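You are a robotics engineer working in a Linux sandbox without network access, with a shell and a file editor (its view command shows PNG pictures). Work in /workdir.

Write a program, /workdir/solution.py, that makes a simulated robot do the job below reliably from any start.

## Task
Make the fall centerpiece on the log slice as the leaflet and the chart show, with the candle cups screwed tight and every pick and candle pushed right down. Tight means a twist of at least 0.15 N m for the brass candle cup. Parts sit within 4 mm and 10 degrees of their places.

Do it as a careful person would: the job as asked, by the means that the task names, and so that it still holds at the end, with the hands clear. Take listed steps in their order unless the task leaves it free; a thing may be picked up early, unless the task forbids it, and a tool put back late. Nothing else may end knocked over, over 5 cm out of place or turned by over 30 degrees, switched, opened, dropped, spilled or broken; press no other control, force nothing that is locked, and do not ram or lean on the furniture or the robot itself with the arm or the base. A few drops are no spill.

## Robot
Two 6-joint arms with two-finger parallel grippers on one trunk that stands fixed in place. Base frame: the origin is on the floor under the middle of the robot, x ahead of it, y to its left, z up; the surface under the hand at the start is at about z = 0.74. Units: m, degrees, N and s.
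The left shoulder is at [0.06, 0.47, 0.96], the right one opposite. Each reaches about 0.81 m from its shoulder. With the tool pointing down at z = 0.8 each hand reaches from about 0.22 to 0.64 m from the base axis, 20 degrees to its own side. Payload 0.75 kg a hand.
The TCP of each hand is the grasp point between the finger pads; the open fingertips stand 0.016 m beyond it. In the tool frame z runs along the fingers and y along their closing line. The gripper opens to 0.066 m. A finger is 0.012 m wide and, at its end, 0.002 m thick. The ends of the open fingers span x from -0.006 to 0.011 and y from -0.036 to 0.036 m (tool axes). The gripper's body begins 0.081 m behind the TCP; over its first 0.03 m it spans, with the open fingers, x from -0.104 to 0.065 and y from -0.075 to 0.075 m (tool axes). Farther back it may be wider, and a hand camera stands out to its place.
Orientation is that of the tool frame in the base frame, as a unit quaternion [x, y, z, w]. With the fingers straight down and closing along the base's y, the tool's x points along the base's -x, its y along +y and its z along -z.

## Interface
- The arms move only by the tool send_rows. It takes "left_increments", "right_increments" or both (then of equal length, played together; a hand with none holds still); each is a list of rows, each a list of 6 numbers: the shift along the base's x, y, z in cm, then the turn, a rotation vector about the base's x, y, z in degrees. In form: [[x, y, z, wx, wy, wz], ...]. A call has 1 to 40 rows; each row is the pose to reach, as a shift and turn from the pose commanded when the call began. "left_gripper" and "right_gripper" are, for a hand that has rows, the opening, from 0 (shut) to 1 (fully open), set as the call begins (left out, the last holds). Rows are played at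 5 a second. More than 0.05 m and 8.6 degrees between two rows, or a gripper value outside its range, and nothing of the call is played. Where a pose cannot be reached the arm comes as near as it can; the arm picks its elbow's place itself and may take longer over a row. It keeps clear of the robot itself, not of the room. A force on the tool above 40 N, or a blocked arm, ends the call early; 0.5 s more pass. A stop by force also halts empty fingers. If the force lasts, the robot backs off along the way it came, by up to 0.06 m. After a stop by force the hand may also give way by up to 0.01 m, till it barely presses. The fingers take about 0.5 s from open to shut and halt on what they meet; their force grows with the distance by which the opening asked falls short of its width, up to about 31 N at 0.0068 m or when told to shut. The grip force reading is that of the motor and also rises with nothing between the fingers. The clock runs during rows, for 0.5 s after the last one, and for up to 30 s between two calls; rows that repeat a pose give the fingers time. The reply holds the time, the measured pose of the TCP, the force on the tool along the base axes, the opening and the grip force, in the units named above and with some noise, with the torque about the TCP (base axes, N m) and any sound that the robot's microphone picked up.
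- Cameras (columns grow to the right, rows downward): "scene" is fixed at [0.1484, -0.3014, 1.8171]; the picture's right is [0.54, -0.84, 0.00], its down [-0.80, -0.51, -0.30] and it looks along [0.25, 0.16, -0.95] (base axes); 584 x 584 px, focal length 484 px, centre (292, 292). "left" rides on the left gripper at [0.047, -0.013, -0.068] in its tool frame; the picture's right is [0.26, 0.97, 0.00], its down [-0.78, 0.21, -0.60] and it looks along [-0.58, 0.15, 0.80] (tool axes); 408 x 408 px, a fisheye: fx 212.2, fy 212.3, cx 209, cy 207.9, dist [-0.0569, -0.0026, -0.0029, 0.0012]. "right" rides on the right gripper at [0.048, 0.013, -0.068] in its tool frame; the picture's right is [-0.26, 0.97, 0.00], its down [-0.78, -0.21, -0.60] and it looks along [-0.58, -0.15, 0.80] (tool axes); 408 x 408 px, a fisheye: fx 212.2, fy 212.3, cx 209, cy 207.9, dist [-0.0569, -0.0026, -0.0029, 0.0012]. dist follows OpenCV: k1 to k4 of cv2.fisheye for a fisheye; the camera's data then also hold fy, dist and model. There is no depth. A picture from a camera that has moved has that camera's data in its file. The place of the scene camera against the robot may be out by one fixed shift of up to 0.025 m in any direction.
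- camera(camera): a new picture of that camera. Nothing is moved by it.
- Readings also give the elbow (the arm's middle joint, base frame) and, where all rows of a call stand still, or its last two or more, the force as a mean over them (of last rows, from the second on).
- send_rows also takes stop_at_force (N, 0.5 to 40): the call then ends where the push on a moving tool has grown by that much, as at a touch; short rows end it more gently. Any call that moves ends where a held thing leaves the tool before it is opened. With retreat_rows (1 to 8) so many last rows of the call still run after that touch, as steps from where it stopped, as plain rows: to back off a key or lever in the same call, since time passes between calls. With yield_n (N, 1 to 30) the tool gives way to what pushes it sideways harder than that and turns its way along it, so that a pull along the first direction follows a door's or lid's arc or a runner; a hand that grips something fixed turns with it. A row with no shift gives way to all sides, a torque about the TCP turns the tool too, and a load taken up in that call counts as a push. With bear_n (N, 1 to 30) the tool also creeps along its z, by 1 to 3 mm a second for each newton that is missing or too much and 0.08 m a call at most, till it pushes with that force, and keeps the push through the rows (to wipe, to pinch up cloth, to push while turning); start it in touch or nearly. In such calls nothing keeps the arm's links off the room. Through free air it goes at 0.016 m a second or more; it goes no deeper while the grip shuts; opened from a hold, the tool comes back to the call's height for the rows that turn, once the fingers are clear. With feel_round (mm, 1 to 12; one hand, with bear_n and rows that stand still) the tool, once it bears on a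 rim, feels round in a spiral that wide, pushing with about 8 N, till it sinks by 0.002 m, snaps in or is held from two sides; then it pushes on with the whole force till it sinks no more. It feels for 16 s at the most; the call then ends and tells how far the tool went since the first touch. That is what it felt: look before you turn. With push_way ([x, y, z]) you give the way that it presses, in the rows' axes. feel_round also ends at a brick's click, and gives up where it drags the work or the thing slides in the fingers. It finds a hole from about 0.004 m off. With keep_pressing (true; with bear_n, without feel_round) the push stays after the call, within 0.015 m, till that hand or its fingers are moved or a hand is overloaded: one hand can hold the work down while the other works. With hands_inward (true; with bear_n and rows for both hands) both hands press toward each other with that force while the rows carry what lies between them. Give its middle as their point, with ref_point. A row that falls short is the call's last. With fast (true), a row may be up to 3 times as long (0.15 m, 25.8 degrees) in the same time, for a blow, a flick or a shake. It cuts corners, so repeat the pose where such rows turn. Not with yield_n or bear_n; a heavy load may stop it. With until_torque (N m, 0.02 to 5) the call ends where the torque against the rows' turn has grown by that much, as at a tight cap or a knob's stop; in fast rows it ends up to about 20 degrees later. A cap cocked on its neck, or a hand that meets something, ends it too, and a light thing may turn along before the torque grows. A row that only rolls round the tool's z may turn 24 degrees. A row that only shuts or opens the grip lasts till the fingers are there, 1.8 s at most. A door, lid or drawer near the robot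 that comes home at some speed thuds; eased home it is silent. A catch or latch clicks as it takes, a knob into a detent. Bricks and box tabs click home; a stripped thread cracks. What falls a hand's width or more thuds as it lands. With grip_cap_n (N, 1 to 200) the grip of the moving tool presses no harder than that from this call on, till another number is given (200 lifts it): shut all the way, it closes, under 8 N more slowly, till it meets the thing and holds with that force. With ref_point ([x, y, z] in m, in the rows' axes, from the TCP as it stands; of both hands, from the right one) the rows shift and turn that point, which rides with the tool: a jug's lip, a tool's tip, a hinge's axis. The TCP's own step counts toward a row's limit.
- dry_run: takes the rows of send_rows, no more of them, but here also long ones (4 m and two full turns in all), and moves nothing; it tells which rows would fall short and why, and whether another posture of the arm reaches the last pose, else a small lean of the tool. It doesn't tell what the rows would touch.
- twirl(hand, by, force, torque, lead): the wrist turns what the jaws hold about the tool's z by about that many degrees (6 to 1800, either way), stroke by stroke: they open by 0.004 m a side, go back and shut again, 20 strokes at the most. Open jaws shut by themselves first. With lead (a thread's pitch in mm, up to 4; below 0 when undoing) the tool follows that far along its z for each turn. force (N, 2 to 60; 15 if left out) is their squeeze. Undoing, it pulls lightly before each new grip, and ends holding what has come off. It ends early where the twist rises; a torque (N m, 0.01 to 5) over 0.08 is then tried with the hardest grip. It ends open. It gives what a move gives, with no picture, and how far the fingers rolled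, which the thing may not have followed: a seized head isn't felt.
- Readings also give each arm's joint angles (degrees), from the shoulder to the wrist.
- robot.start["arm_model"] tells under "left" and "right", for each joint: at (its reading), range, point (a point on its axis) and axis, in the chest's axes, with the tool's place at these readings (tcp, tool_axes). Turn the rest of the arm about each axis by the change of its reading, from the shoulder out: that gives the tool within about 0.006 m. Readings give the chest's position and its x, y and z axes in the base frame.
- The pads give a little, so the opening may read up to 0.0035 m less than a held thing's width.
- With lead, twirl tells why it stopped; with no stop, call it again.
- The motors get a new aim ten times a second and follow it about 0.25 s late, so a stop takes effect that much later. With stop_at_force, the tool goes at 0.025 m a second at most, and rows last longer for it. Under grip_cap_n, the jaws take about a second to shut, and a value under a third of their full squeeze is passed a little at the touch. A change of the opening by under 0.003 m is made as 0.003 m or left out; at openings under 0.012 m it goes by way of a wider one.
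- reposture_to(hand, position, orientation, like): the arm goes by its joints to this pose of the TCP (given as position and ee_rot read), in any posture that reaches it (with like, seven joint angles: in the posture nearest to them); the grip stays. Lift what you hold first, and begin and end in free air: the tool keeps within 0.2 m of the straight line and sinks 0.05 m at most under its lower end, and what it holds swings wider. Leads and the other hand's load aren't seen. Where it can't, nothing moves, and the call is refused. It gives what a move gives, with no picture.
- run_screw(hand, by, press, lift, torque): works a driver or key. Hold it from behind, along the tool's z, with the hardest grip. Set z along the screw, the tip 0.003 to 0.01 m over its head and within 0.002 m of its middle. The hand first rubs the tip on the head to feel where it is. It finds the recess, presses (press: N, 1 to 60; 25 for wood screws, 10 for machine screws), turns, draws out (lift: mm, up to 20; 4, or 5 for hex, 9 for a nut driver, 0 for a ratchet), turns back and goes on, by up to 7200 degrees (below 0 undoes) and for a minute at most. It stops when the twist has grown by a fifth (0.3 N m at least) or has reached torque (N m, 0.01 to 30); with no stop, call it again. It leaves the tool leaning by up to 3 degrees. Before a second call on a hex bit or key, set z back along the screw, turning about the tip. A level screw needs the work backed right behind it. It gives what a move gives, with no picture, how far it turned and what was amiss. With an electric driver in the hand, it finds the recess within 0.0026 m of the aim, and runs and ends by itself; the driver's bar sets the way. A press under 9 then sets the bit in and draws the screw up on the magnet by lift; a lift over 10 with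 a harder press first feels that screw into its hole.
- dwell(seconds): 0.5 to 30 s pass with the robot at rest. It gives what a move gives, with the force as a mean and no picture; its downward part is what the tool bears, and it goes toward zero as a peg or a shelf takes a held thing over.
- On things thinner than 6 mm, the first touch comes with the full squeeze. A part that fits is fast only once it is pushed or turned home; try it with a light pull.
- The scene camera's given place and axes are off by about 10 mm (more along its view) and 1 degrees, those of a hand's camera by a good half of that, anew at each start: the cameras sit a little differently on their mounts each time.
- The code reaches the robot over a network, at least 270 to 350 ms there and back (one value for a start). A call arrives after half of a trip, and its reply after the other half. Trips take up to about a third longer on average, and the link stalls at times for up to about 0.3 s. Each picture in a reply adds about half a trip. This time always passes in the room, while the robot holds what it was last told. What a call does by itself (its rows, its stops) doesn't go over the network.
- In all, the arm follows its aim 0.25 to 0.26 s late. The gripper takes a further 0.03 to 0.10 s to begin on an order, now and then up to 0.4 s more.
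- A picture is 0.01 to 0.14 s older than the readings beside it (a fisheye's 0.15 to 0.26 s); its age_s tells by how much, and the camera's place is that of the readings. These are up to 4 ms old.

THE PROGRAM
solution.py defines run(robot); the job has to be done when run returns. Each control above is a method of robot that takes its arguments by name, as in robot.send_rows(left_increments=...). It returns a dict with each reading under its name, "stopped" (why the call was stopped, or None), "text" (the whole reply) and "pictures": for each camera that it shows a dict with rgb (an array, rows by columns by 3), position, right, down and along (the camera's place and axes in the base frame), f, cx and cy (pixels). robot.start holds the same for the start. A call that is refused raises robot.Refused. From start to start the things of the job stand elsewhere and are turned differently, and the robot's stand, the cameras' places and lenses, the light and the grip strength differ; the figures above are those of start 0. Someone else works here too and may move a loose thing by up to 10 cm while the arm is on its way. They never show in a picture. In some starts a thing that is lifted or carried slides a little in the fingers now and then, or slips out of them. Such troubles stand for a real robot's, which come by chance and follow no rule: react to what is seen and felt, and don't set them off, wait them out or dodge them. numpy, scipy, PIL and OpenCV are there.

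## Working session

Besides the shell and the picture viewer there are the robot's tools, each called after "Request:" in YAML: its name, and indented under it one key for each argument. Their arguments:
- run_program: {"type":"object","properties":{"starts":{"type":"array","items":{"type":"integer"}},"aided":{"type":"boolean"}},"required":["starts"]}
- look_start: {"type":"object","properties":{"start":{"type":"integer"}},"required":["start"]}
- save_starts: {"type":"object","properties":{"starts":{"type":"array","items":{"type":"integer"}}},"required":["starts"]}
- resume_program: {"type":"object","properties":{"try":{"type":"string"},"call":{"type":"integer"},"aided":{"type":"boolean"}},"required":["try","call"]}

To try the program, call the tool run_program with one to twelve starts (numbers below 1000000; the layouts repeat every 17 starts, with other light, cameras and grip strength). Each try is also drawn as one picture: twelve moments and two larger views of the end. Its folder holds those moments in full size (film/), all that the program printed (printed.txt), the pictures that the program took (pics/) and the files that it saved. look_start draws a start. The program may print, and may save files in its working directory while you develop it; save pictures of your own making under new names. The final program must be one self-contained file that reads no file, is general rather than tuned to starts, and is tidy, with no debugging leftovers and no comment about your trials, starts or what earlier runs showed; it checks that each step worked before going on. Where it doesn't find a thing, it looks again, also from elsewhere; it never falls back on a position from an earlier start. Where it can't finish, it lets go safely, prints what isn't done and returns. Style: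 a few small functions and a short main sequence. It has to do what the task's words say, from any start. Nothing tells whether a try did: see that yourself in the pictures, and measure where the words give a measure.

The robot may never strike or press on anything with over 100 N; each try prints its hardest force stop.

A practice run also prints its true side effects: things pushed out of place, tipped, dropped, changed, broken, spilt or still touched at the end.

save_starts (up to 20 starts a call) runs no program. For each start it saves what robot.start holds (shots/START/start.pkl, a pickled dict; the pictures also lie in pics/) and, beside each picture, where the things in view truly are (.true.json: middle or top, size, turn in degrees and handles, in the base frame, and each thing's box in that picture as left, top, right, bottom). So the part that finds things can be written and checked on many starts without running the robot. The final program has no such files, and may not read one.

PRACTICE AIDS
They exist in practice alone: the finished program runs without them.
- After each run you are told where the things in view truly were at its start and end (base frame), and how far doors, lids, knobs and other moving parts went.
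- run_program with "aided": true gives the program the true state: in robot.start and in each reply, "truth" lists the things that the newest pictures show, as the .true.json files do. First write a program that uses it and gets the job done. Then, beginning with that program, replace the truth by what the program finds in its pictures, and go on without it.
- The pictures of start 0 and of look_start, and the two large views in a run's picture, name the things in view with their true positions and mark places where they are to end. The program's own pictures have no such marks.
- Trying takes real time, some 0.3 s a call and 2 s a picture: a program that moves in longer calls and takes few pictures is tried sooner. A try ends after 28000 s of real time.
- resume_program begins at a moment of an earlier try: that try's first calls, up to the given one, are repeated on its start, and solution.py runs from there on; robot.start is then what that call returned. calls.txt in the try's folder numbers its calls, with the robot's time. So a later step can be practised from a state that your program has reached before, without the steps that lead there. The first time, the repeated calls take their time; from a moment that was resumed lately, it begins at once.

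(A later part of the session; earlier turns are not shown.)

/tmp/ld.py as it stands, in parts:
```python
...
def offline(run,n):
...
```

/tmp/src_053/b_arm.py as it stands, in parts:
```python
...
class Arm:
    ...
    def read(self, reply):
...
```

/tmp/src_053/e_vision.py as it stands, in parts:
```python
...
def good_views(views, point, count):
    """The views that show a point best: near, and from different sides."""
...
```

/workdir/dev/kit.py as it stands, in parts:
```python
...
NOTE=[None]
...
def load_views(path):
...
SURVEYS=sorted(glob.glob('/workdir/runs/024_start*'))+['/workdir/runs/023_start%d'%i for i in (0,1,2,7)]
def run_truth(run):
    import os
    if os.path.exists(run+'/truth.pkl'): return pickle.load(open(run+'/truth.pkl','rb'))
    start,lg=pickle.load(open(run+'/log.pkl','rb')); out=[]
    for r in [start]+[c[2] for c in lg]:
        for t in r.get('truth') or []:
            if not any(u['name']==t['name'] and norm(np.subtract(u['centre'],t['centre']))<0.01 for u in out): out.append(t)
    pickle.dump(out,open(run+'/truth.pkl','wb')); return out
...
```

```bash
cd /workdir && cat src/d_parts.py src/e_vision.py src/f_survey.py
```

```text
# ------------------------------------------------------------------- parts
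# A part's frame lies about where it is gripped; its z points to the end that goes into the hole.

def solid(*rings):
    """Points on a solid of revolution, from (z, radius) in mm."""
    a = np.radians(np.arange(0, 360, 22.5))
    return np.vstack([np.c_[r * np.cos(a), r * np.sin(a), z + 0 * a] for z, r in rings]) / 1000


def block(x, y, z):
    """The corners of a box, from its spans in mm."""
    return np.stack(np.meshgrid(x, y, z), -1).reshape(-1, 3) / 1000


class Kind:
    """A sort of part: its head's colour and shape, how far its tip lies, its foot's colour and shape."""

    def __init__(self, name, count, colour, head, tip, squeeze, foot=None, foot_colour="green"):
        self.name, self.count, self.colour, self.head, self.squeeze = name, count, colour, head, squeeze
        self.tip = np.array([0, 0, tip / 1000])
        self.radius = norm(head[:, :2]).max()
        self.is_pick = foot is None
        self.foot = solid((tip - 22, 2), (tip, 2)) if foot is None else foot
        self.foot_colour = foot_colour
        self.body = np.vstack([self.head, self.foot])
        self.grip_above = {"sign": 0.014}.get(name, 0.003 * self.is_pick)
        self.push = {"candle": 16, "candle cup": 4}.get(name, 9)


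ROSE_HEAD = solid((-13, 12), (-4, 23), (4, 22), (11, 8))
PUMPKIN = Kind("pumpkin", 4, "orange", solid((-15, 11), (-9, 19), (0, 21), (9, 19), (15, 11)), 40, 25)
RED_ROSE = Kind("red rose", 2, "red", ROSE_HEAD, 42, 14)
WHITE_ROSE = Kind("white rose", 2, "white", ROSE_HEAD, 42, 14)
HYDRANGEA = Kind("hydrangea", 2, "green", solid((-20, 7), (-12, 18), (0, 22), (12, 18), (19, 7)), 47, 14)
CONE = Kind("pine cone", 2, "brown", solid((-27, 5), (-12, 17), (5, 21), (18, 11)), 49, 25)
SIGN = Kind("sign", 1, "slate", block((-29, 29), (-3, 3), (-17.5, 17.5)), 43.5, 30,
            block((-8, 8), (-1.3, 1.3), (17.5, 43.5)), "wood")
CUP = Kind("candle cup", 3, "gold", solid((-10, 14.5), (23, 13.5)), 23, 30, solid((13, 13.5), (23, 13.5)), "brass")
CANDLE = Kind("candle", 3, "gold", solid((-40, 1), (-15, 9.5), (50, 9.5)), 79, 25, solid((20, 9.7), (79, 9.7)), "brass")
CANDLE_END = solid((50, 12), (79, 12))  # hidden where it stands in a hole
KINDS = (CUP, SIGN, PUMPKIN, RED_ROSE, WHITE_ROSE, HYDRANGEA, CONE, CANDLE)  # in the leaflet's order


class Part:
    """A part at its pose T; or in an arm's hand, at the pose `hold` in the tool's frame."""

    def __init__(self, kind, T, likeness):
        self.kind, self.T, self.likeness = kind, T, likeness
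        self.seat = self.arm = self.hold = None

    @property
    def centre(self):
        return self.T[:3, 3]

    @property
    def axis(self):
        return self.T[:3, 2]

    @property
    def tilt(self):
        return angle(self.axis, -UP)

    @property
    def fallen_cup(self):
        return self.kind is CUP and self.tilt > 50


def distance_to(shape, T, points):
    """How far points lie outside a solid, taken as a drum (or a slab) with rounded edges."""
    p = np.abs(apply(inverse(T), points) - [0, 0, (shape[:, 2].max() + shape[:, 2].min()) / 2])
    (length, radius), height = shape[:, :2].max(0), np.ptp(shape[:, 2]) / 2
    edge = 0.7 * min(radius, height) * (len(shape) > 32)
    a = np.hypot(np.maximum(p[..., 0] - length + radius, 0), p[..., 1]) - radius + edge
    b = p[..., 2] - height + edge
    return np.hypot(np.maximum(a, 0), np.maximum(b, 0)) + np.minimum(np.maximum(a, b), 0) - edge


def pointed(T, axis):
    """The pose, turned so that its z lies along the axis."""
    return pose(T[:3, 3], align(T[:3, 2], axis + 1e-6) @ T[:3, :3])


def directions(count):
    """Unit vectors spread evenly over the sphere."""
    z, a = np.linspace(-1, 1, count), 2.39996 * np.arange(count)
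    return np.c_[np.sqrt(1 - z * z) * np.cos(a), np.sqrt(1 - z * z) * np.sin(a), z]
# ------------------------------------------------------------------ seeing

ANY = (-9, 9)
COLOURS = {  # share of red, share of green, brightness against the table's, roughness
    "orange": ((0.48, 1), (0.283, 0.343), (0.35, 9), ANY),
    "red": ((0.40, 1), (0, 0.277), ANY, ANY),
    "green": ((0, 0.385), (0.362, 1), ANY, ANY),
    "brown": ((0.385, 0.495), (0.287, 0.347), (-9, 0.48), ANY),
    "gold": ((0.42, 1), (0.354, 1), ANY, ANY),
    "wood": ((0.365, 0.46), (0.32, 0.37), (0.5, 9), ANY),
    "slate": ((0, 0.36), (0, 0.357), (-9, 0.52), ANY),
    "brass": ((0.425, 1), (0.335, 1), ANY, ANY),
    "white": ((0, 0.355), (0, 0.357), (0.55, 9), (0.016, 9)),
}
COLOUR_BLUR = np.float32([0.02, 0.015, 0.13, 0.016])
FINGER = ((14, 10, 4), (0, 12, 12), (-20, 20, 22), (-40, 28, 30), (-75, 30, 32))  # z, half width, thickness in mm


def blur(image, sigma):
    return cv2.GaussianBlur(image, (0, 0), sigma)


def table_grey(pixels):
    """What the table's grey looks like among these pixels: the commonest of the faint tints."""
    c = pixels[(pixels.mean(1) > 70) & (pixels.max(1) < 250)] + 1.0
    tint = np.log(c[:, ::2] / c[:, 1:2])
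    counts, edges, _ = np.histogram2d(*tint.T, 34, [[-0.17, 0.17]] * 2)
    commonest = edges[list(np.unravel_index(blur(counts, 2).argmax(), counts.shape))] + 0.005
    return np.median(c[norm(tint - commonest) < 0.13], 0)


def clear_pixels(view):
    """1 where neither the lens's edge nor a finger of either hand is in the way."""
    size = len(view.rgb)
    clear = cv2.circle(np.zeros((size, size), np.uint8), (size // 2, size // 2), int(0.49 * size), 1, -1)
    clear[int(0.87 * size):] = 0
    for tool, width in view.hands:
        for side in (-1, 1):
            inner = 500 * width - 1.5
            cuts = [block(np.linspace(-x, x, 5), side * (inner + np.linspace(0, t, 3)), z) for z, x, t in FINGER]
            for a, b in zip(cuts, cuts[1:]):
                points = apply(tool, np.vstack([a, b]))
                if angle(points.mean(0) - view.T[:3, 3], view.T[:3, 2]) < 75:
                    cv2.fillConvexPoly(clear, cv2.convexHull(view.project(points).astype(np.int32)), 0)
    return clear.astype(np.float32)


@lru_cache(maxsize=34)
def tones(view):
    """For each pixel: the four measures of COLOURS, and whether it is clear."""
    c = (blur(view.rgb.astype(np.float32), 0.7) + 2) / np.float32(view.arm.white)
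    total = c.sum(2)
    red, green, light = c[..., 0] / total, c[..., 1] / total, np.log(total)
    grey = cv2.erode(np.float32((red < 0.355) & (green < 0.357) & (total > 1.4)), disc(2))
    smooth = blur(light * grey, 2) / (blur(grey, 2) + 1e-3)
    rough = blur(np.abs(light - smooth) * grey, 2.5) / (blur(grey, 2.5) + 0.1)
    return np.dstack([red, green, total / 3, rough]), clear_pixels(view)


def share(values, colour):
    """How far these tones are of the colour, from 0 to 1."""
    low, high = np.float32(COLOURS[colour]).T
    return np.clip(np.minimum(values - low, high - values) / COLOUR_BLUR + 0.5, 0, 1).prod(-1)


def sample(image, view, points):
    pixels = view.project(points).astype(np.float32)
    return cv2.remap(image, pixels.reshape(len(pixels), -1, 2), None, cv2.INTER_LINEAR).reshape(
        pixels.shape[:-1] + image.shape[2:])


class Patch:
    """What a view shows round a point, on a plane square to the line of sight; all in the frame `frame`."""

    def __init__(self, view, point, half, frame=np.eye(4), count=44):
        self.eye = apply(inverse(frame), view.T[:3, 3])
        self.distance = norm(point - self.eye)
        self.axes = np.array([*across(unit(point - self.eye)), unit(point - self.eye)])
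        self.half, self.count, self.step = half, count, 2 * half / (count - 1)
        self.grid = np.stack(np.meshgrid(*[np.linspace(-half, half, count)] * 2), -1).reshape(-1, 2)
        points = apply(frame, point + self.grid @ self.axes[:2])
        self.tones, self.clear = (sample(image, view, points) for image in tones(view))

    def coloured(self, colour):
        """Each sample's share of a colour; the sign's letters and a cup's hollow are filled in."""
        values = share(self.tones, colour)
        if colour in ("slate", "gold"):
            square = values.reshape(self.count, -1)
            values = cv2.morphologyEx(square, cv2.MORPH_CLOSE, disc(round(0.008 / self.step))).ravel()
        return values

    def leave_out(self, background, colours):
        """Leaves out the samples that are as in the background and of these colours there."""
        unchanged = norm((self.tones - background.tones)[:, :3] / COLOUR_BLUR[:3]) < 1.5
        for colour in colours:
            self.clear[unchanged & (share(background.tones, colour) > 0.2)] = 0

    def flat(self, points):
        p = (points - self.eye) @ self.axes.T
        return p[..., :2] * self.distance / p[..., 2:]

    def outside(self, points):
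        """How far each sample lies outside the outline of a convex solid."""
        flat = self.flat(points)
        hull = flat[cv2.convexHull(np.float32(flat), returnPoints=False)[:, 0]]
        normals = unit((np.roll(hull, -1, 0) - hull)[:, ::-1] * [1, -1])
        return (self.grid @ normals.T - np.sum(hull * normals, 1)).max(1)

    def at(self, values, points):
        """Samples' values where these points show."""
        where = (self.flat(points) + self.half) / self.step
        return ndimage.map_coordinates(values.reshape(self.count, -1), np.moveaxis(where[..., ::-1], -1, 0), order=1)


def fit_solids(patches, pieces, T, turns=(0, 0, 0), edges=(0.004, 0.0012), shift=0.01, slack=0):
    """Moves a part till its outlines match the patches. Pieces are (colour, solid, solid whose outline doesn't
    count); `turns` and `shift` tell how far its pose may be out, `slack` how far all pictures may be out sideways.
    Gives the pose and the likeness, from 0 to 1."""
    seen = np.concatenate([patch.coloured(colour) for colour, _, _ in pieces for patch in patches])
    clear = np.concatenate([patch.clear for patch in patches] * len(pieces)) > 0.5
    scale = np.r_[np.ones(3) * shift, np.radians(turns), slack]
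    free = np.eye(7)[scale > 0] * scale

    def outside(x, which=1):
        x = x @ free
        return np.concatenate([np.ones(len(patch.grid)) if piece[which] is None else
                               patch.outside(apply(T @ pose6(x), piece[which]) + x[6] * patch.axes[0])
                               for piece in pieces for patch in patches])

    x = np.zeros(len(free))
    for edge in edges:
        used = clear & (outside(x) < 0.004 + 2 * edge) & (outside(x, 2) > 0.002)
        x = least_squares(lambda x: np.r_[(np.clip(0.5 - outside(x) / (2 * edge), 0, 1) - seen)[used], x],
                          x, max_nfev=8, xtol=1e-2, ftol=1e-3, x_scale=1.0).x
    inner, outer = used & (outside(x) < -0.0005), used & (outside(x) > 0.0015)
    if slack: note("   slack %.1f mm" % (1000 * (x @ free)[6]))
    return T @ pose6(x @ free), seen[inner].sum() / (inner.sum() + 5) - seen[outer].sum() / (outer.sum() + 5)


def stem_direction(patches, kind, centre, ways):
    """Of these directions, the one in which a pick's stem shows best; None if it doesn't show. Broad green is no stem."""
    points = centre + ways[:, None] * (kind.tip[2] - np.array([0.016, 0.011, 0.006]))[:, None]
    found, tried = 0, 1 + 0.5 * len(patches)
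    for patch in patches:
        green = share(patch.tones, "green")
        gap, width, margin = (disc(round(size / patch.step)) for size in (0.002, 0.006, 0.009))
        broad = cv2.dilate(cv2.erode(cv2.morphologyEx(green.reshape(patch.count, -1), cv2.MORPH_CLOSE, gap), width), margin)
        free = patch.clear * (broad.ravel() < 0.3)
        if kind is HYDRANGEA:
            free *= norm(patch.grid - patch.flat(centre)) > kind.radius + 0.002
        elif kind is not WHITE_ROSE:
            free *= 1 - share(patch.tones, kind.colour)
        found = found + patch.at(green * free, points).sum(1)
        tried = tried + patch.at(free, points).sum(1)
    score = found / tried
    note("   stem %.2f" % score.max())
    weights = np.maximum(score - 0.7 * score.max(), 0) * (angle(ways, ways[score.argmax()]) < 30)
    return unit(weights @ ways) if score.max() > 0.18 else None


def good_views(views, point, count):
    """The views that show a point best: near, and from different sides."""
    def worth(view):
        pixel = view.project(point)
        shown = norm(pixel - view.centre) < 185 and tones(view)[1][int(pixel[1]), int(pixel[0])]
        return shown * (1.5 - 0.01 * max(0, angle(point - view.T[:3, 3], -UP) - 40)) / norm(point - view.T[:3, 3])
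    return [view for view in sorted(views, key=worth, reverse=True)[:count] if worth(view) > 0]


def locate_pick(kind, views, point):
    head = [(kind.colour, kind.head, None)]
    patches = [Patch(view, point, 0.05, count=36) for view in views]
    T, likeness = fit_solids(patches, head, pose(point, hand_turn(90)), edges=(0.006, 0.002))
    if likeness < 0.4:
        return Part(kind, T, likeness)
    patches = [Patch(view, T[:3, 3], 0.048, count=56) for view in views]
    way = stem_direction(patches, kind, T[:3, 3], directions(1500))
    if way is None:
        return Part(kind, T, likeness - 0.3 * (T[2, 3] < LOG_Z))
    both = head + [("green", kind.foot, kind.head)]
    T, _ = fit_solids(patches, both, pointed(T, way), (30, 30, 0), (0.003, 0.0015))
    return Part(kind, T, fit_solids(patches, head, T, edges=(0.002,))[1])


def lettering(patches, T, side):
    """How much chalk shows on one face of the sign."""
    face = apply(T, block(np.linspace(-14, 14, 9), 3 * side, np.linspace(-6, 12, 7)))
    facing = [patch for patch in patches if side * unit(patch.eye - T[:3, 3]) @ T[:3, 1] > 0.25]
    return np.mean([1 - patch.at(share(patch.tones, "slate"), face) for patch in facing]) if facing else 0


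def locate_sign(kind, views, point):
    patches = [Patch(view, point, 0.05) for view in views]
    T, likeness = fit_solids(patches, [(kind.colour, kind.head, None)], pose(point, hand_turn(90)), (0, 0, 40))
    front, back = (lettering(patches, T, side) for side in (1, -1))
    return Part(kind, T @ pose([0, 0, 0], rot_z(np.pi * (back > front + 0.1))), likeness - 0.3 * (max(front, back) < 0.15))


def fit_standing(kind, patches, point, floors, hidden=None):
    """Fits a part that stands upright on one of these floors; gives its pose and the likeness."""
    head = [(kind.colour, kind.head, hidden)]
    T, _ = fit_solids(patches, head, pose(point, hand_turn(90)))
    rise = min((z + kind.tip[2] - T[2, 3] for z in floors), key=abs)
    return fit_solids(patches, head, shifted(T, rise * UP), shift=(0.01, 0.01, 0))


def locate_candle(kind, views, point):
    patches = [Patch(view, point, 0.085) for view in views]
    return Part(kind, *fit_standing(kind, patches, point, (RACK_Z - 0.02, RACK_Z, LOG_Z + 0.0125), CANDLE_END))


def thread_shown(views, T, z):
    """How clearly the end of a cup at z mm shows the dark spot of its thread; a middling value if no view faces it."""
    middle, face = (apply(T, solid((z, radius))) for radius in (1.2, 7.5))
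    darkest = [[sample(tones(view)[0], view, points)[:, 2].min() for points in (middle, face)]
               for view in views if np.sign(z) * unit(view.T[:3, 3] - T[:3, 3]) @ T[:3, 2] > 0.25]
    return np.median([1 - spot / brass for spot, brass in darkest] or (0.1 if abs(T[2, 2]) > 0.7 else -0.13))


def locate_cup(kind, views, point):
    patches, middle = [Patch(view, point, 0.05) for view in views[:6]], kind.head.mean(0)
    standing = fit_standing(kind, patches, point, (TABLE_Z, LOG_Z + 0.002))
    centre = apply(standing[0], middle) - 0.002 * UP
    lying = [fit_solids(patches, [(kind.colour, kind.head, None)], pose(centre, hand_turn(heading, 90)) @ pose(-middle),
                        (25, 0, 0), shift=(0, 0.01, 0.01)) for heading in (0, 60, 120)]
    T, likeness = max([standing] + lying, key=lambda fit: fit[1])
    flipped = thread_shown(views, T, -10) > thread_shown(views, T, 23)
    return Part(kind, T @ pose(2 * middle, rot_y(np.pi)) if flipped else T, likeness)


def locate(kind, views, point):
    """Fits a part of this kind near the point. None if fewer than two views show it."""
    views = good_views(views, point, 16 if kind is CUP else 6)
    fit = {SIGN: locate_sign, CANDLE: locate_candle, CUP: locate_cup}.get(kind, locate_pick)
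    return fit(kind, views, point) if len(views) > 1 else None
# ------------------------------------------------------------------ survey

def sweep(arm, log):
    """Pictures of the table on this arm's side of the log, from a grid of places above it."""
    views, side = [], SIDE[arm.hand]
    for row, y in enumerate((0.10, 0.23, 0.36, 0.49)):
        for x in (-0.18, -0.07, 0.04, 0.15)[::(-1) ** row]:
            target = np.r_[log[:2, 3] + [x, y * side], TABLE_Z]
            outward = target - shoulder(arm.hand)
            lean = np.clip(90 * (norm(outward[:2]) - 0.38), -12, 25)
            q = within_reach(arm, camera_pose(arm, target, heading_of(outward), lean, 0, 0.33, (-0.15, 0, 1)), 1.0)
            if q is not None:
                arm.swing(q, rest=3, opening=0.066)
                views.append(arm.look())
    arm.white = table_grey(np.vstack([view.rgb[clear_pixels(view) > 0][::23] for view in views]))
    return views


def pile_up(views, layers, corner, shape, step):
    """Sums, at a lattice of points, the images that `layers` makes of each view."""
    axes = [c + s * np.arange(n) for c, n, s in zip(corner, shape, step)]
    total = np.zeros(shape + layers(views[0]).shape[2:], np.float32)
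    for view in views:
        i, j = (np.flatnonzero(np.abs(axes[k] - view.T[k, 3]) < 0.33) for k in (0, 1))
        if len(i) and len(j):
            points = np.stack(np.meshgrid(axes[0][i], axes[1][j], axes[2], indexing="ij"), -1)
            total[i[0]:i[-1] + 1, j[0]:j[-1] + 1] += sample(layers(view), view, points)
    return total


def spot_parts(views, log, kind):
    """The parts of a kind that these views show, the likeliest first."""
    def layers(view):
        values, clear = tones(view)
        return np.dstack([share(values, kind.colour) * clear, clear])

    corner, step = np.r_[0.14, log[1, 3] - 0.68, 0.746], np.array([0.005, 0.005, 0.012])
    total = pile_up(views, layers, corner, (int((log[0, 3] + 0.1) / 0.005), 272, 10), step)
    coloured, size = total[..., 0] / (total[..., 1] + 0.7), 1.8 if kind.is_pick else 1.0
    blob = ndimage.gaussian_filter(coloured, (size, size, 0.5)) - ndimage.gaussian_filter(coloured, (5, 5, 0.5))
    peaks = np.argwhere((blob == ndimage.maximum_filter(blob, (7, 7, 19))) & (blob > 0.2))
    peaks = sorted(peaks, key=lambda p: -blob[tuple(p)])[:kind.count + 5]
    found = [part for part in (locate(kind, views, corner + step * p) for p in peaks) if part]
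    for part in found:
        x, _, z = part.centre
        on_the_chart = z > LOG_Z + 0.008 and x > log[0, 3] + 0.17 + 0.58 * (z - TABLE_Z)
        too_high = z > LOG_Z + 0.01 + kind.tip[2] * np.cos(np.radians(min(part.tilt, 50)))
        too_low = min(z, apply(part.T, kind.tip)[2] + 0.022) < TABLE_Z
        part.likeness -= 0.45 * (on_the_chart or too_high or too_low or x < 0.17)
    parts = []
    for part in sorted(found, key=lambda part: -part.likeness):
        if part.likeness > 0.5 and all(norm(part.centre - p.centre) > 0.025 for p in parts):
            parts.append(part)
    return parts


def relief(views, log):
    """Heights of whatever stands on the table, from where the views' patterns agree:
    (corner, step, heights, the racks' cells)."""
    def layers(view):
        light = np.log(view.rgb.mean(2, dtype=np.float32) + 10)
        clear = cv2.erode(tones(view)[1], disc(4))
        pattern = np.tanh((blur(light, 1.8) - blur(light, 4.5)) / 0.03) * clear
        return np.dstack([pattern, pattern ** 2, clear])

    corner, step = np.r_[0.14, log[1, 3] - 0.75, TABLE_Z], 0.005
    total, squares, count = np.moveaxis(pile_up(views, layers, corner, (120, 300, 22), [step] * 3), -1, 0)
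    pairs = np.maximum(count - 1, 0)
    agreement = (ndimage.gaussian_filter(total ** 2 - squares, 1.3)
                 / (ndimage.gaussian_filter((squares + 0.15 * count) * pairs, 1.3) + 3))
    heights = ndimage.median_filter(agreement.argmax(2) * (agreement.max(2) > 0.3), 3)
    return corner, step, TABLE_Z + step * heights, racks(views, log, corner, step, heights.shape)


def racks(views, log, corner, step, shape):
    """Which cells of the table are covered by a wooden rack."""
    def layers(view):
        values, clear = tones(view)
        return np.dstack([share(values, "wood") * clear, clear])

    wood, count = np.moveaxis(pile_up(views, layers, np.r_[corner[:2], RACK_Z], shape + (1,), [step] * 3)[:, :, 0], -1, 0)
    wooden = np.uint8(wood > 0.7 * (count + 0.3))
    cv2.circle(wooden, np.rint((log[1::-1, 3] - corner[1::-1]) / step).astype(int), round(1.06 * LOG_RADIUS / step), 0, -1)
    covered = np.zeros_like(wooden)
    for outline in cv2.findContours(wooden, cv2.RETR_EXTERNAL, cv2.CHAIN_APPROX_SIMPLE)[0]:
        if cv2.contourArea(outline) * step ** 2 > 0.012:
            cv2.fillConvexPoly(covered, np.rint(cv2.boxPoints(cv2.minAreaRect(outline))).astype(np.int32), 1)
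    return covered > 0
```

```bash
cd /workdir && cat src/i_regrip.py src/c_log.py; cat /tmp/ld.py; cat dev/hd.py
```

```text
# ------------------------------------------- turning a part, from hand to hand

def stem_holds(kind):
    """Holds on the end of a part's stem, from below and aslant."""
    turns = [rot_z(np.radians(spin)) @ rot_y(np.radians(180 - slant))
             for spin in range(0, 360, 180 if kind is SIGN else 20) for slant in (-80, -65, -50, -35, 35, 50, 65, 80)]
    return [inverse(pose(kind.tip - [0, 0, 0.007 + kind.foot[:, 1].max() / 2] - 0.009 * R[:, 2], R)) for R in turns]


def gap_between(hold, openings, other_hold, other_opening):
    """How near two hands come to each other on one part, while the first goes through these openings."""
    relative = hold @ inverse(other_hold)
    fingers = [np.vstack([finger_points(width, range(14, -30, -4), 5) for width in widths])
               for widths in (openings, [other_opening])]
    body, other_body = hand_points(max(openings)), hand_points(other_opening)
    return min(cdist(fingers[0], apply(relative, fingers[1])).min(),
               cdist(body[body[:, 2] < -0.04], apply(relative, other_body)).min() - 0.02)


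def meetings(kind, giver, hold, openings, wanted, taker_opening):
    """Ways to pass a part to the other hand in one of the wanted holds, the best first:
    (cost, the giver's pose, the taker's hold)."""
    options, over = [], np.array([0, -SIDE[giver.hand], 0])
    for other in wanted:
        a, b = hold[2, :3], other[2, :3]
        if not 100 < angle(a, b) < 155:
            continue
        R = np.c_[over, -UP, np.cross(over, -UP)] @ np.array([unit(a - b), unit(a + b), unit(np.cross(a, b))])
        for yaw in (0, 0.3, -0.3):
            T = pose(STATION - 0.05 * UP, rot_z(yaw) @ R)
            if all(reach(arm.hand, backed(T @ inverse(h), by)) is not None
                   for arm, h in ((giver, hold), (giver.other, other)) for by in (0, 0.09)):
                cost = crowding(gap_between(hold, openings, other, taker_opening)) + 0.05 * abs(angle(a, b) - 115)
                cost += crowding(gap_round(kind, other, taker_opening) + 0.004)
                cost += 3 * (1 - (hold[1, :3] @ other[1, :3]) ** 2)  # a soft part is best squeezed one way by both
                options.append((cost, T @ inverse(hold), other))
                break
    return sorted(options, key=lambda option: option[0])


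def hand_over(part, place, wanted, opening):
    """The other hand takes the part in the wanted hold, and the first lets go and draws back.
    False if its fingers did not come upon it; the first then keeps the part."""
    giver, taker, squeeze = part.arm, part.arm.other, part.kind.squeeze
    taker.line(backed(taker.tool, 0.05))
    giver.swing(backward(giver.hand, place), rest=3)
    grasp = giver.tool @ part.hold @ inverse(wanted)
    arrived = taker.swing(backward(taker.hand, backed(grasp, 0.09)), opening=opening / 1000, grip_cap_n=200) and \
        taker.line(backed(grasp, 0.025), step=0.008) and taker.line(grasp, step=0.003, rest=2) and taker.line(grasp, rest=2)
    st(taker, "  taker off %s" % (1000 * (inverse(grasp) @ taker.tool)[:3, 3]).round(1))
    if not arrived or not 0.0007 < taker.grip(0, squeeze) < opening / 1000 - 0.01:
        st(taker, "  taker missed")
        taker.grip(opening / 1000)
        taker.line(backed(taker.tool, 0.08))
        return False
    st(taker, "  taker shut")
    giver.grip(0, 4)  # a soft part takes its new shape while both hands still have it
    taker.grip(0, squeeze)
    st(taker, "  settled giver %.4f" % giver.width)
    hold = inverse(taker.tool) @ giver.tool @ part.hold
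    giver.grip(min(giver.width + 0.018, 0.066))
    part.arm, part.hold = taker, hold
    away = backed(giver.tool, 0.08)
    if not giver.line(away, step=0.006, stop_at_force=12):  # an opened finger has caught on the other hand's
        giver.line(backed(giver.tool, -0.004))
        giver.grip(giver.width - 0.012)
        giver.line(away, step=0.006, stop_at_force=25)
    if taker.width < 0.0007:
        part.arm = None
        raise Trouble("the %s fell between the hands" % part.kind.name)
    return True


def regrip(part, hold):
    """Changes the hold on a part: the other hand has it by the stem meanwhile."""
    arm, kind = part.arm, part.kind
    narrow = round(2000 * kind.foot[:, 1].max()) + 14
    before, after = np.minimum(1000 * arm.width + np.array([0, 12, 28]), 66), opening_for(kind, hold, 18)
    wanted = [hold @ pose([0, 0, 0], rot_z(spin)) for spin in np.radians([0] if kind is SIGN else range(0, 360, 20))]
    options = [(first[0] + second[0], first, second)
               for first in meetings(kind, arm, part.hold, before, stem_holds(kind), narrow)[:8]
               for second in meetings(kind, arm.other, first[2], [narrow], wanted, after)[:1]]
    if not options:
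        raise Trouble("the %s can't be turned in the hands" % kind.name)
    _, first, second = min(options, key=lambda option: option[0])
    note("  regrip", first[0], second[0])
    if hand_over(part, *first[1:], narrow) and not hand_over(part, *second[1:], after):
        raise Trouble("the %s could not be passed from hand to hand" % kind.name)
# ---------------------------------------------- the log, and calibration on it

def dark_spots(view, darker=0.7):
    """Middles of the small spots that are `darker` than the bare wood all round them."""
    rgb = view.rgb * np.float32(view.arm.white.mean() / view.arm.white)
    grey = rgb @ np.float32([0.5, 0.4, 0.1])
    ground = cv2.morphologyEx(cv2.GaussianBlur(grey, (0, 0), 0.7), cv2.MORPH_CLOSE, disc(11))
    count, labels, stats, _ = cv2.connectedComponentsWithStats(((grey < darker * ground) & (ground > 45)).astype(np.uint8))
    spots = []
    for i in range(1, count):
        x, y, w, h, area = stats[i]
        if area < 3 or max(w, h) > 44 or min(x, y) < 4 or max(x + w, y + h) > len(grey) - 4:
            continue
        box = np.s_[y - 4:y + h + 4, x - 4:x + w + 4]
        spot = (labels[box] == i).astype(np.uint8)
        near, wider, widest = (cv2.dilate(spot, np.ones((n, n), np.uint8)) > 0 for n in (3, 5, 7))
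        rim, rim_grey = rgb[box][widest & ~wider], grey[box][widest & ~wider]
        red, green, blue = rim.T
        wood = (red > 1.15 * blue) & (red > 0.97 * green) & (green > 0.66 * red) & (rim_grey > 0.7 * np.median(rim_grey))
        weight = np.clip(0.85 - grey[box] / (np.median(rim_grey) + 1), 0, 0.6) * near
        if wood.mean() > 0.95 and weight.max() > 0.9 - darker:
            rows, columns = np.mgrid[box]
            spots.append([np.average(columns, weights=weight), np.average(rows, weights=weight)])
    return np.array(spots).reshape(-1, 2)


def disc(radius):
    return cv2.getStructuringElement(cv2.MORPH_ELLIPSE, (2 * radius + 1, 2 * radius + 1))


def match_holes(view, spots, log, gates=(12, 6, 2), stiffness=(10, 3)):
    """Pairs spots with the log's holes, from a rough pose: the pose, the holes' numbers, their pixels."""
    x, weights = np.zeros(6), np.repeat(stiffness, 3)
    for gate in gates:
        gaps = norm(view.project(apply(log @ pose6(x), HOLES))[:, None] - spots[None])
        holes = np.flatnonzero(gaps.min(1, initial=1e3) < gate)
        if len(holes) < 3:
            return log, holes[:0], spots[:0]
        seen = spots[gaps[holes].argmin(1)]
        x = least_squares(lambda x: np.r_[(view.project(apply(log @ pose6(x), HOLES[holes])) - seen).ravel(),
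                                          x * weights], x, loss="soft_l1", f_scale=0.5).x
    good = norm(view.project(apply(log @ pose6(x), HOLES[holes])) - seen) < 0.8
    return log @ pose6(x), holes[good], seen[good]


def search_log(view, roughly=None):
    """Finds the ring of holes anywhere in a picture; `roughly`, a pose of the log, narrows its turn."""
    spots = dark_spots(view, 0.8)
    places = view.on_level(spots, LOG_Z)
    guesses = []
    for a in places:
        for b in places:
            half = norm(b - a) / 2
            if 0.04 < half < 0.118:
                centre = (a + b) / 2 + np.cross(UP, unit(b - a)) * np.sqrt(0.12 ** 2 - half ** 2)
                guesses.append((np.maximum(0, 1 - np.abs(norm(places - centre) - 0.12) / 0.015).sum(), centre, a))
    best = (None, [], [])
    for _, centre, spot in sorted(guesses, key=lambda g: -g[0])[:3]:
        for hole in HOLES:
            R = rot_z(np.radians(heading_of(spot - centre) - heading_of(hole)))
            if roughly is None or angle(R[:, 0], roughly[:3, 0]) < 14:
                best = max(best, match_holes(view, spots, pose(centre, R), (16, 8, 3, 2)), key=lambda m: len(m[1]))
    return best


def camera_pose(arm, target, heading, lean, roll, distance, sight=(-0.33, 0, 0.94)):
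    """The tool's pose from which its camera sees the target along `sight`, a direction in the tool's axes."""
    R = turn(level(heading) * np.radians(roll)) @ hand_turn(heading, lean)
    return pose(target - R @ (unit(sight) * distance + arm.camera_mount[:3, 3]), R)


def within_reach(arm, T, lowest):
    """Joint angles for this pose, lifted and drawn toward the shoulder as far as need be."""
    T = shifted(T, UP * max(0, lowest - T[2, 3]))
    for _ in range(40):
        q = reach(arm.hand, T)
        if q is not None:
            return q
        T = shifted(T, 0.01 * unit(shoulder(arm.hand) - T[:3, 3]) * [1, 1, 0])
    return None


def park(arm):
    """Draws the arm back to its own side."""
    home = backward(arm.hand, pose([0.30, 0.47 * SIDE[arm.hand], 1.05], hand_turn(0)))
    risen = within_reach(arm, arm.tool, 0.97)
    if arm.tool[2, 3] < 0.96 and risen is not None:
        arm.line(forward(arm.hand, risen), step=0.02)
    if np.abs(home - arm.joints).max() > 0.05:
        arm.swing(home)


def at_station(arm, roll, point=np.zeros(3)):
    """The pose in which a hand points at the other, its last joint at `roll`, with a point of it at the station."""
    R = hand_turn(-90 * SIDE[arm.hand], 55)
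    if roll is not None:
        R = R @ rot_z(np.radians(roll) - backward(arm.hand, pose(STATION, R))[5])
    return pose(STATION - R @ point, R)


def flat(log):
    return pose(np.r_[log[:2, 3], LOG_Z], rot_z(np.radians(heading_of(log[:3, 0]))))


def find_log(arm):
    """Looks about for the log's ring of holes, then squarely at it; gives the log's rough pose."""
    for x, y in ((0.42, -0.08), (0.42, 0.05), (0.42, -0.22), (0.30, -0.08), (0.54, -0.08)):
        target = np.array([x, y, LOG_Z])
        for distance in (0.36, 0.28, 0.32):
            outward = heading_of(target - shoulder(arm.hand))
            arm.swing(within_reach(arm, camera_pose(arm, target, outward, 10, 0, distance), 0.95), rest=3)
            log, holes, _ = search_log(arm.look())
            if len(holes) >= 10 and 0 in holes:
                return flat(log)
            if len(holes) < 5 or norm(log[:2, 3] - target[:2]) > 0.3:
                break
            target = flat(log)[:3, 3]
    raise Trouble("the log slice is not to be seen")


CALIBRATION_POSES = (
    (0, 0, 0, 0.26), (0, 30, 0, 0.30), (40, 25, 15, 0.24), (80, 0, 25, 0.22), (115, -20, 0, 0.25),
    (70, -25, -15, 0.30), (30, -20, 0, 0.22), (0, 5, -30, 0.24), (0, 35, 0, 0.22), (0, 5, 30, 0.24),
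    (-30, -20, 0, 0.32), (-70, -25, 15, 0.22), (-115, -20, 0, 0.28), (-80, 0, -25, 0.24), (-40, 25, -15, 0.22),
    (0, 15, 0, 0.36))


def sight_log(arm, log):
    """Looks at the log in many postures; gives (view, holes, pixels) for each."""
    sightings = []
    outward = heading_of(log[:3, 3] - shoulder(arm.hand))
    poses = [camera_pose(arm, log[:3, 3], outward + heading, *rest) for heading, *rest in CALIBRATION_POSES]
    for T in poses + [at_station(arm, roll) for roll in (165, 115, 65, -65, -115, -165)]:
        q = within_reach(arm, T, 0.93)
        if q is not None:
            arm.swing(q, rest=3)
            view = arm.look()
            _, holes, pixels = search_log(view, log)
            if len(holes) >= 6:
                sightings.append((view, holes, pixels))
    return sightings


def fit_arms(arms, sightings, log):
    """Fits both arms' errors and the log's place to the sightings; gives the log's pose and each one's misfit."""
    def unpack(x):
        models = {arm: Arm.USUAL + Arm.SPREAD * m for arm, m in zip(arms, x[3:].reshape(2, -1))}
        return models, log @ pose([0.05 * x[0], 0.05 * x[1], 0], rot_z(0.2 * x[2]))

    def misfits(x):
        models, place = unpack(x)
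        return [(view.project(apply(place, HOLES[holes]), view.poses(models[view.arm])[1]) - pixels).ravel()
                for view, holes, pixels in sightings]

    x = np.r_[0, 0, 0, np.concatenate([(arm.model - Arm.USUAL) / Arm.SPREAD for arm in arms])]
    for loss in ("soft_l1", "cauchy"):
        x = least_squares(lambda x: np.concatenate(misfits(x) + [0.7 * x]), x, loss=loss, max_nfev=40).x
    models, place = unpack(x)
    for arm in arms:
        arm.model = models[arm]
    return place, np.array([np.std(m) for m in misfits(x)])


def calibrate(arms):
    """Learns each arm's errors from its pictures of the log's holes; gives the log's pose."""
    for _ in range(3):
        sightings, log = [], None
        for arm in arms:
            arm.model = Arm.USUAL
            park(arm.other)
            log = find_log(arm) if log is None else log
            sightings.append(sight_log(arm, log))
        if min(map(len, sightings)) >= 8:
            log, misfits = fit_arms(arms, sum(sightings, []), log)
            note("calibration", misfits.round(2), log[:3, 3], heading_of(log[:3, 0]), [arm.model for arm in arms])
            if np.percentile(misfits, 85) < 0.8:
                return log
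    raise Trouble("the arms could not be calibrated")
import sys,glob,types; sys.path.insert(0,'/workdir/dev')
from kit import *
import kit
def offline(run,n):
    d=pickle.load(open('runs/%s/snap%04d.pkl'%(run,n),'rb')); K={k.name:k for k in KINDS}
    sc=Scene(d['log']); sc.bad_grasps=d['bad']; sc.corner,sc.step,room,sc.back=d['room']; sc.room=room.astype(np.float32)
    for nm,T,l,s in d['parts']:
        p=Part(K[nm],T,l); p.seat=None if s is None else sc.seats[s] if isinstance(s,int) else Seat(K[nm],*s); sc.parts.append(p)
    arms=[]
    for h,(m,w,aim) in zip(('right','left'),d['arms']):
        a=Arm.__new__(Arm); a.hand,a.model,a.white,a.aim=h,m,w,aim; arms.append(a)
    arms[0].other,arms[1].other=arms[1],arms[0]
    return sc,arms
import sys; sys.path.insert(0,'/workdir/dev')
from ed import sub
A,B,C,D,V,F,G,H,I,J,K=['/workdir/src/'+n for n in 'a_geometry.py b_arm.py c_log.py d_parts.py e_vision.py f_survey.py g_plan.py h_handle.py i_regrip.py j_insert.py k_main.py'.split()]
def between(p,a,b,new):
    s=open(p).read(); i=s.index(a); j=len(s) if b is None else s.index(b,i); open(p,'w').write(s[:i]+new+s[j:])
```

```bash
cd /workdir && grep -h "TROUBLE" runs/0*/notes.txt | sed 's/^[0-9. ]*//' | sed 's/.*TROUBLE//' | sort | uniq -c | sort -rn | head -40; ls runs | grep -c start; grep -l "is not in the fingers" runs/0*/notes.txt | tr '\n' ' '
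```

```text
     50  a candle cup is not to be seen
     46  a candle cup has to be stood up
     30  the arm was stopped on its way
     27  the fingers met something beside the candle cup
     23  a sign is not to be seen
     20  a pine cone is not to be seen
     20  a fallen candle cup is out of reach
     17  the candle cup is not where it was
     12  the candle is not where it was
     11  the candle cup did not come up with the hand
     10  the candle cup does not get tight
     10  a red rose is not to be seen
      9  the way is out of reach
      6  the fingers met something beside the pumpkin
      6  a candle is not to be seen
      5  the candle cup does not go into its place
      5  a hydrangea is not to be seen
      4  the sign is not where it was
      4  the red rose is not where it was
      4  the red rose fell between the hands
      4  the place for the pine cone is not to be seen
      3  the red rose could not be passed from hand to hand
      3  the hydrangea fell between the hands
      3  the fingers met something beside the red rose
      3  the fingers met something beside the pine cone
      2  the red rose is not in the fingers
      2  the pumpkin is not where it was
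      2  the place for the candle cup is not to be seen
      2  the pine cone does not go into its place
      2  the hydrangea did not stay in its place
      2  the fingers met something beside the sign
      2  the candle cup is not in the fingers
      2  the candle cup did not stay in its place
      1  the sign does not go into its place
      1  the sign did not stay in its place
      1  the sign could not be made out in the hand
      1  the red rose does not go into its place
      1  the pumpkin did not come up with the hand
      1  the place for the sign is not to be seen
      1  the pine cone did not stay in its place
151
runs/033_start105/notes.txt runs/033_start108/notes.txt runs/033_start112/notes.txt runs/036_start129/notes.txt 
```

```bash
cd /workdir && cat /tmp/sg.py; cat /tmp/s5.py; cat /tmp/R1 /tmp/R2; wc -l /tmp/allv; cat dev/kit.py | head -80
```

```text
exec(open('/tmp/ld.py').read())
kit.NOTE[0]=open('/dev/null','w')
ims=[]
for f in sys.argv[1:]:
    run=f.split('/')[1]; n=int(f[-8:-4]); sc,arms=offline(run,n); views=load_views(f)
    p=[p for p in sc.parts if p.kind is SIGN][0]
    vs=good_views(views,p.centre,6); ps=[Patch(v,p.centre,0.05) for v in vs]
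    ims+=[patch_image(q,[apply(p.T,SIGN.head)],190) for q in ps]
    ims+=[cv2.cvtColor(cv2.resize(np.uint8(255*q.coloured('slate')*q.clear).reshape(44,44),(190,190)),cv2.COLOR_GRAY2BGR) for q in ps]
    print(p.centre,heading_of(p.T[:3,0]),p.likeness,[int(angle(p.centre-v.T[:3,3],-UP)) for v in vs])
sheet(ims,6)
exec(open('/tmp/ld.py').read())
import os
kit.NOTE[0]=open('/dev/null','w')
def layout(run):
    n=int(sorted(glob.glob('runs/%s/views*.pkl'%run))[0][-8:-4]); sc,arms=offline(run,n); views=load_views('runs/%s/views%04d.pkl'%(run,n))
    sc.parts=[]; kit.sweep=lambda arm,log:[v for v in views if v.arm.hand==arm.hand]; kit.park=lambda a:None; kit.saved=lambda *a:None
    survey(sc,arms); return sc,arms
def whole(run):
    sc,arms=layout(run); out='%2s: n%d'%(run.split('start')[1],len(sc.parts)); t=time.process_time()
    for seat in sc.seats:
        part=part_for(sc,seat)
        while part.seat is not seat:
            try: arm,g,goal=plan(sc,arms,part,seat)
            except Trouble as e: out+=' !!%s'%e; part.T,part.seat=sc.seated(seat),seat; break
            hold=inverse(g)@part.T
            c=placing(sc,arm,part,hold,goal)[0]; l=best_hold(sc,arm,part,goal)[0]; gc=[c_ for c_,T in grasps(sc,arm,part) if np.allclose(T,g)][0]
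            if gc+c>8 or goal is not seat or abs(hold[1,2])>0.1: out+=' %s%s%s g%d L%d p%d%s%s'%(seat.kind.name[-4:].strip(),arm.hand[0].upper(),'h'*(goal is not seat),gc,angle(g[:3,2],-UP),min(c,99),'/%d'%l*bool(c>l+12),' s%d'%np.degrees(np.arcsin(hold[1,2]))*bool(abs(hold[1,2])>0.1))+','
            part.T,part.seat=sc.seated(goal),goal
    print(out,'cpu %d'%(time.process_time()-t),flush=True)
if __name__=='__main__':
    for r in sys.argv[1:]: whole(r)
036_start119 036_start120 036_start121 040_start122 036_start123 036_start124 040_start125 040_start126 040_start127
040_start128 036_start129 036_start130 040_start131 040_start132 040_start133 040_start134 036_start118 040_start146
217 /tmp/allv
"""development glue: loads the source parts, records every call"""
import glob,pickle,time,numpy as np
np.set_printoptions(precision=4,suppress=True,linewidth=170)
NOTE=[None]
def note(*a):
    if NOTE[0] is None: print(*a)
    else: print(*a,file=NOTE[0],flush=True)
for _f in sorted(glob.glob('/workdir/src/*.py')): exec(compile(open(_f).read(),_f,'exec'))
class Tap:
    def __init__(s,robot):
        s._r=robot; s.start=robot.start; s.Refused=robot.Refused; s.n=0; s.log=[]; s.truth=robot.start.get('truth'); NOTE[0]=open('notes.txt','w')
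    def __getattr__(s,name):
        def f(**k):
            r=getattr(s._r,name)(**k); s.n+=name!='dry_run' or 1
            if r.get('stopped'): note('   [%d stopped: %s]'%(s.n,r['stopped']))
            s.log.append((name,k,{a:b for a,b in r.items() if a!='pictures'}))
            if r.get('truth'): s.truth=r['truth']
            return r
        return f
    def save(s): pickle.dump((s.start,s.log),open('log.pkl','wb'))
def make_arms(robot):
    L,R=Arm(robot,'left'),Arm(robot,'right'); L.other,R.other=R,L; return L,R
def extra(r):
    return ' | '.join(l for l in r['text'].split('\n') if not l.startswith(('left_','right_','chest','time_s','left joints','right joints')))
def resume(robot,path):
    robot=Tap(robot); L,R=make_arms(robot); s=pickle.load(open(path,'rb')); L.model,R.model=s[:2]
    return robot,L,R,s[2]
def snap(arm,name):
    v=arm.look(); cv2.imwrite(name+'.png',v.rgb[...,::-1]); return v
def st(arm,tag='',pt=(0,0,0)):
    note(tag,'p',(apply(arm.tool,pt)*1e3).round(1),'tilt %.1f'%angle(arm.tool[:3,2],-UP),'F',arm.force,'Tq',arm.reply[arm.hand+'_ft_torque'],'w',arm.width,arm.reply[arm.hand+'_grip_force'],extra(arm.reply))
def save_views(views,path):
    pickle.dump([dict(hand=v.arm.hand,white=v.arm.white,hands=v.hands,q=v.q,rgb=v.rgb,focal=v.focal,centre=v.centre,dist=v.dist,tool=v.tool,T=v.T,told=v.told) for v in views],open(path,'wb'))
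def load_views(path):
    import types
    out=[]; arms={}
    for d in pickle.load(open(path,'rb')):
        v=View.__new__(View); v.__dict__.update(d); out.append(v)
        v.arm=arms.setdefault(d['hand'],types.SimpleNamespace(hand=d['hand'],white=d.get('white')))
        if 'hands' not in d: v.hands=[(v.tool,0.066)]
    for a in arms.values():
        if a.white is None: a.white=table_grey(np.vstack([v.rgb[clear_pixels(v)>0][::23] for v in out if v.arm is a]))
    return out
def ortho(v,x0,x1,y0,y1,z,res=0.001):
    xs=np.arange(x1,x0,-res); ys=np.arange(y1,y0,-res)
    P=np.zeros((len(xs),len(ys),3)); P[...,0]=xs[:,None]; P[...,1]=ys[None]; P[...,2]=z
    px=v.project(P).astype(np.float32)
    return cv2.remap(v.rgb,px[...,0],px[...,1],cv2.INTER_CUBIC)[...,::-1].copy()
def crop(v,p,half=0.04,n=300,up=UP):
    d=unit(p-v.T[:3,3]); a=np.cross(d,up)
    if norm(a)<0.2: a=np.cross(d,[1,0,0])
    a=unit(a); b=np.cross(d,a); s=np.linspace(-half,half,n)
    P=p+s[None,:,None]*a+s[:,None,None]*b
    px=v.project(P).astype(np.float32)
    return cv2.remap(v.rgb,px[...,0],px[...,1],cv2.INTER_CUBIC)[...,::-1].copy()
def sheet(ims,cols,path='/tmp/m.png'):
    ims=list(ims)+[np.zeros_like(ims[0])]*(-len(ims)%cols)
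    cv2.imwrite(path,np.vstack([np.hstack(ims[i:i+cols]) for i in range(0,len(ims),cols)]))
KK=np.array([73,285,244,40,70,8.])
def cmdq(arm,q,n=3,**o):
    A,B=forward(arm.hand,arm.aim),forward(arm.hand,q); row=np.r_[100*(B[:3,3]-A[:3,3]),np.degrees(turn_vector(B[:3,:3]@A[:3,:3].T))]
    r=arm.rows([row/2]+[row]*n,**o); arm.aim=q; return r
def tru(robot,name,near):
    c=[t for t in robot.truth if name in t['name']]
    if not c: return None
    t=min(c,key=lambda t:norm(np.array(t['centre'])-near))
    return t if norm(np.array(t['centre'])-near)<0.05 else None
def trus(robot,name,near):
    t=tru(robot,name,near); return None if t is None else (t['centre'],t['tilt'],t['foot_top_z'])
SURVEYS=sorted(glob.glob('/workdir/runs/024_start*'))+['/workdir/runs/023_start%d'%i for i in (0,1,2,7)]
def run_truth(run):
    import os
    if os.path.exists(run+'/truth.pkl'): return pickle.load(open(run+'/truth.pkl','rb'))
    start,lg=pickle.load(open(run+'/log.pkl','rb')); out=[]
    for r in [start]+[c[2] for c in lg]:
        for t in r.get('truth') or []:
            if not any(u['name']==t['name'] and norm(np.subtract(u['centre'],t['centre']))<0.01 for u in out): out.append(t)
    pickle.dump(out,open(run+'/truth.pkl','wb')); return out
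KEPT=[]
def keep(patches,kind,hold):
```

```bash
cd /workdir && cat > /tmp/sg2.py <<'EOF'
exec(open('/tmp/ld.py').read())
import os
kit.NOTE[0]=open('/dev/null','w')
TR={}
for r in SURVEYS:
    n=int(r.split('start')[-1])%17
    try: t=[u for u in run_truth(r) if 'sign' in u['name']]
    except Exception as e: continue
    if t: TR[n]=t[0]
def firsts():
    out=[]
    for r in sorted(glob.glob('runs/0[345]*_start*')):
        v=sorted(glob.glob(r+'/views*.pkl'))
        if v and int(v[0][-8:-4])<260 and os.path.exists(v[0].replace('views','snap')): out.append(v[0])
    return out
if __name__=='__main__':
    print({k:(np.round(v['centre'],3).tolist(),v.get('turn'),v.get('yaw')) for k,v in TR.items()}); print(list(TR.values())[0]); print(len(firsts()))
EOF
python3 /tmp/sg2.py
```

```text
{10: ([0.621, 0.22, 0.782], None, -90.0), 13: ([0.571, 0.12, 0.782], None, -90.0), 15: ([0.521, 0.22, 0.782], None, -90.0), 4: ([0.621, 0.17, 0.782], None, -90.0), 8: ([0.571, 0.22, 0.782], None, -90.0), 9: ([0.621, 0.27, 0.782], None, -90.0), 0: ([0.471, 0.17, 0.782], None, -90.0), 1: ([0.621, 0.22, 0.782], None, -90.0), 2: ([0.471, 0.17, 0.782], None, -90.0), 7: ([0.571, 0.32, 0.782], None, -90.0)}
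{'name': 'little chalk sign', 'centre': [0.621, 0.22, 0.782], 'size': [0.058, 0.006, 0.067], 'yaw': -90.0, 'tilt': 2, 'foot_top_z': [0.748, 0.815]}
82
```

```bash
cd /workdir && cat > /tmp/sg3.py <<'EOF'
exec(open('/tmp/sg2.py').read().split("if __name__")[0])
import pickle
C=[]
for f in firsts():
    run=f.split('/')[1]; n=int(f[-8:-4]); lay=int(run.split('start')[1])%17
    try: sc,arms=offline(run,n); views=load_views(f)
    except Exception as e: continue
    ps=[p for p in sc.parts if p.kind is SIGN]
    if not ps: print(run,'none'); continue
    p=ps[0]; vs=good_views(views,p.centre,8)
    import types
    for v in vs: v.arm=types.SimpleNamespace(hand=v.arm.hand,white=v.arm.white)
    C.append((run,lay,p.T,sc.log,[v.__dict__ for v in vs]))
pickle.dump(C,open('/tmp/signs.pkl','wb')); print(len(C))
for lay in range(17):
    print(lay,TR.get(lay,{}).get('centre'),[(c[2][:3,3]*1000).round().astype(int).tolist() for c in C if c[1]==lay])
EOF
time python3 /tmp/sg3.py
```

```text
82
0 [0.471, 0.17, 0.782] [[472, 170, 792], [471, 170, 793], [471, 170, 794], [471, 172, 794], [471, 173, 794]]
1 [0.621, 0.22, 0.782] [[628, 215, 789], [627, 215, 791], [630, 214, 788], [629, 212, 789]]
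2 [0.471, 0.17, 0.782] [[473, 170, 790], [472, 171, 791], [470, 172, 794], [471, 172, 792]]
3 None [[525, 229, 790], [526, 227, 789], [526, 227, 788], [527, 227, 788], [528, 228, 787], [527, 226, 789]]
4 [0.621, 0.17, 0.782] [[629, 163, 790], [627, 161, 792]]
5 None [[467, 270, 791], [467, 269, 791], [468, 270, 790]]
6 None [[470, 272, 791], [470, 272, 791], [470, 272, 791]]
7 [0.571, 0.32, 0.782] [[570, 328, 793], [573, 327, 787], [574, 326, 785]]
8 [0.571, 0.22, 0.782] [[575, 223, 789], [573, 225, 791], [573, 222, 791], [573, 223, 791]]
9 [0.621, 0.27, 0.782] [[623, 272, 792], [624, 271, 791], [624, 271, 792], [624, 272, 790], [624, 271, 791], [625, 271, 791], [624, 272, 791], [625, 270, 789], [624, 272, 792]]
10 [0.621, 0.22, 0.782] [[627, 213, 794], [627, 210, 794], [626, 212, 793], [626, 213, 794], [625, 213, 795], [627, 213, 794], [628, 212, 793]]
11 None [[521, 225, 790], [519, 224, 791], [463, 22, 768], [520, 222, 790], [520, 224, 789]]
12 None [[631, 268, 792], [631, 268, 791], [631, 268, 791], [631, 268, 792], [631, 268, 791], [638, 266, 784]]
13 [0.571, 0.12, 0.782] [[571, 125, 785], [572, 126, 783], [573, 125, 783], [568, 127, 789], [570, 125, 787]]
14 None [[617, 221, 792], [617, 221, 792], [617, 223, 792], [616, 221, 793], [617, 223, 791]]
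15 [0.521, 0.22, 0.782] [[520, 223, 796], [520, 222, 793], [520, 222, 794], [521, 221, 794], [521, 221, 793], [521, 221, 791], [521, 222, 792]]
16 None [[584, 214, 791], [585, 217, 795], [583, 217, 792], [584, 214, 790]]
real	0m19.428s
user	0m16.204s
sys	0m1.636s
```

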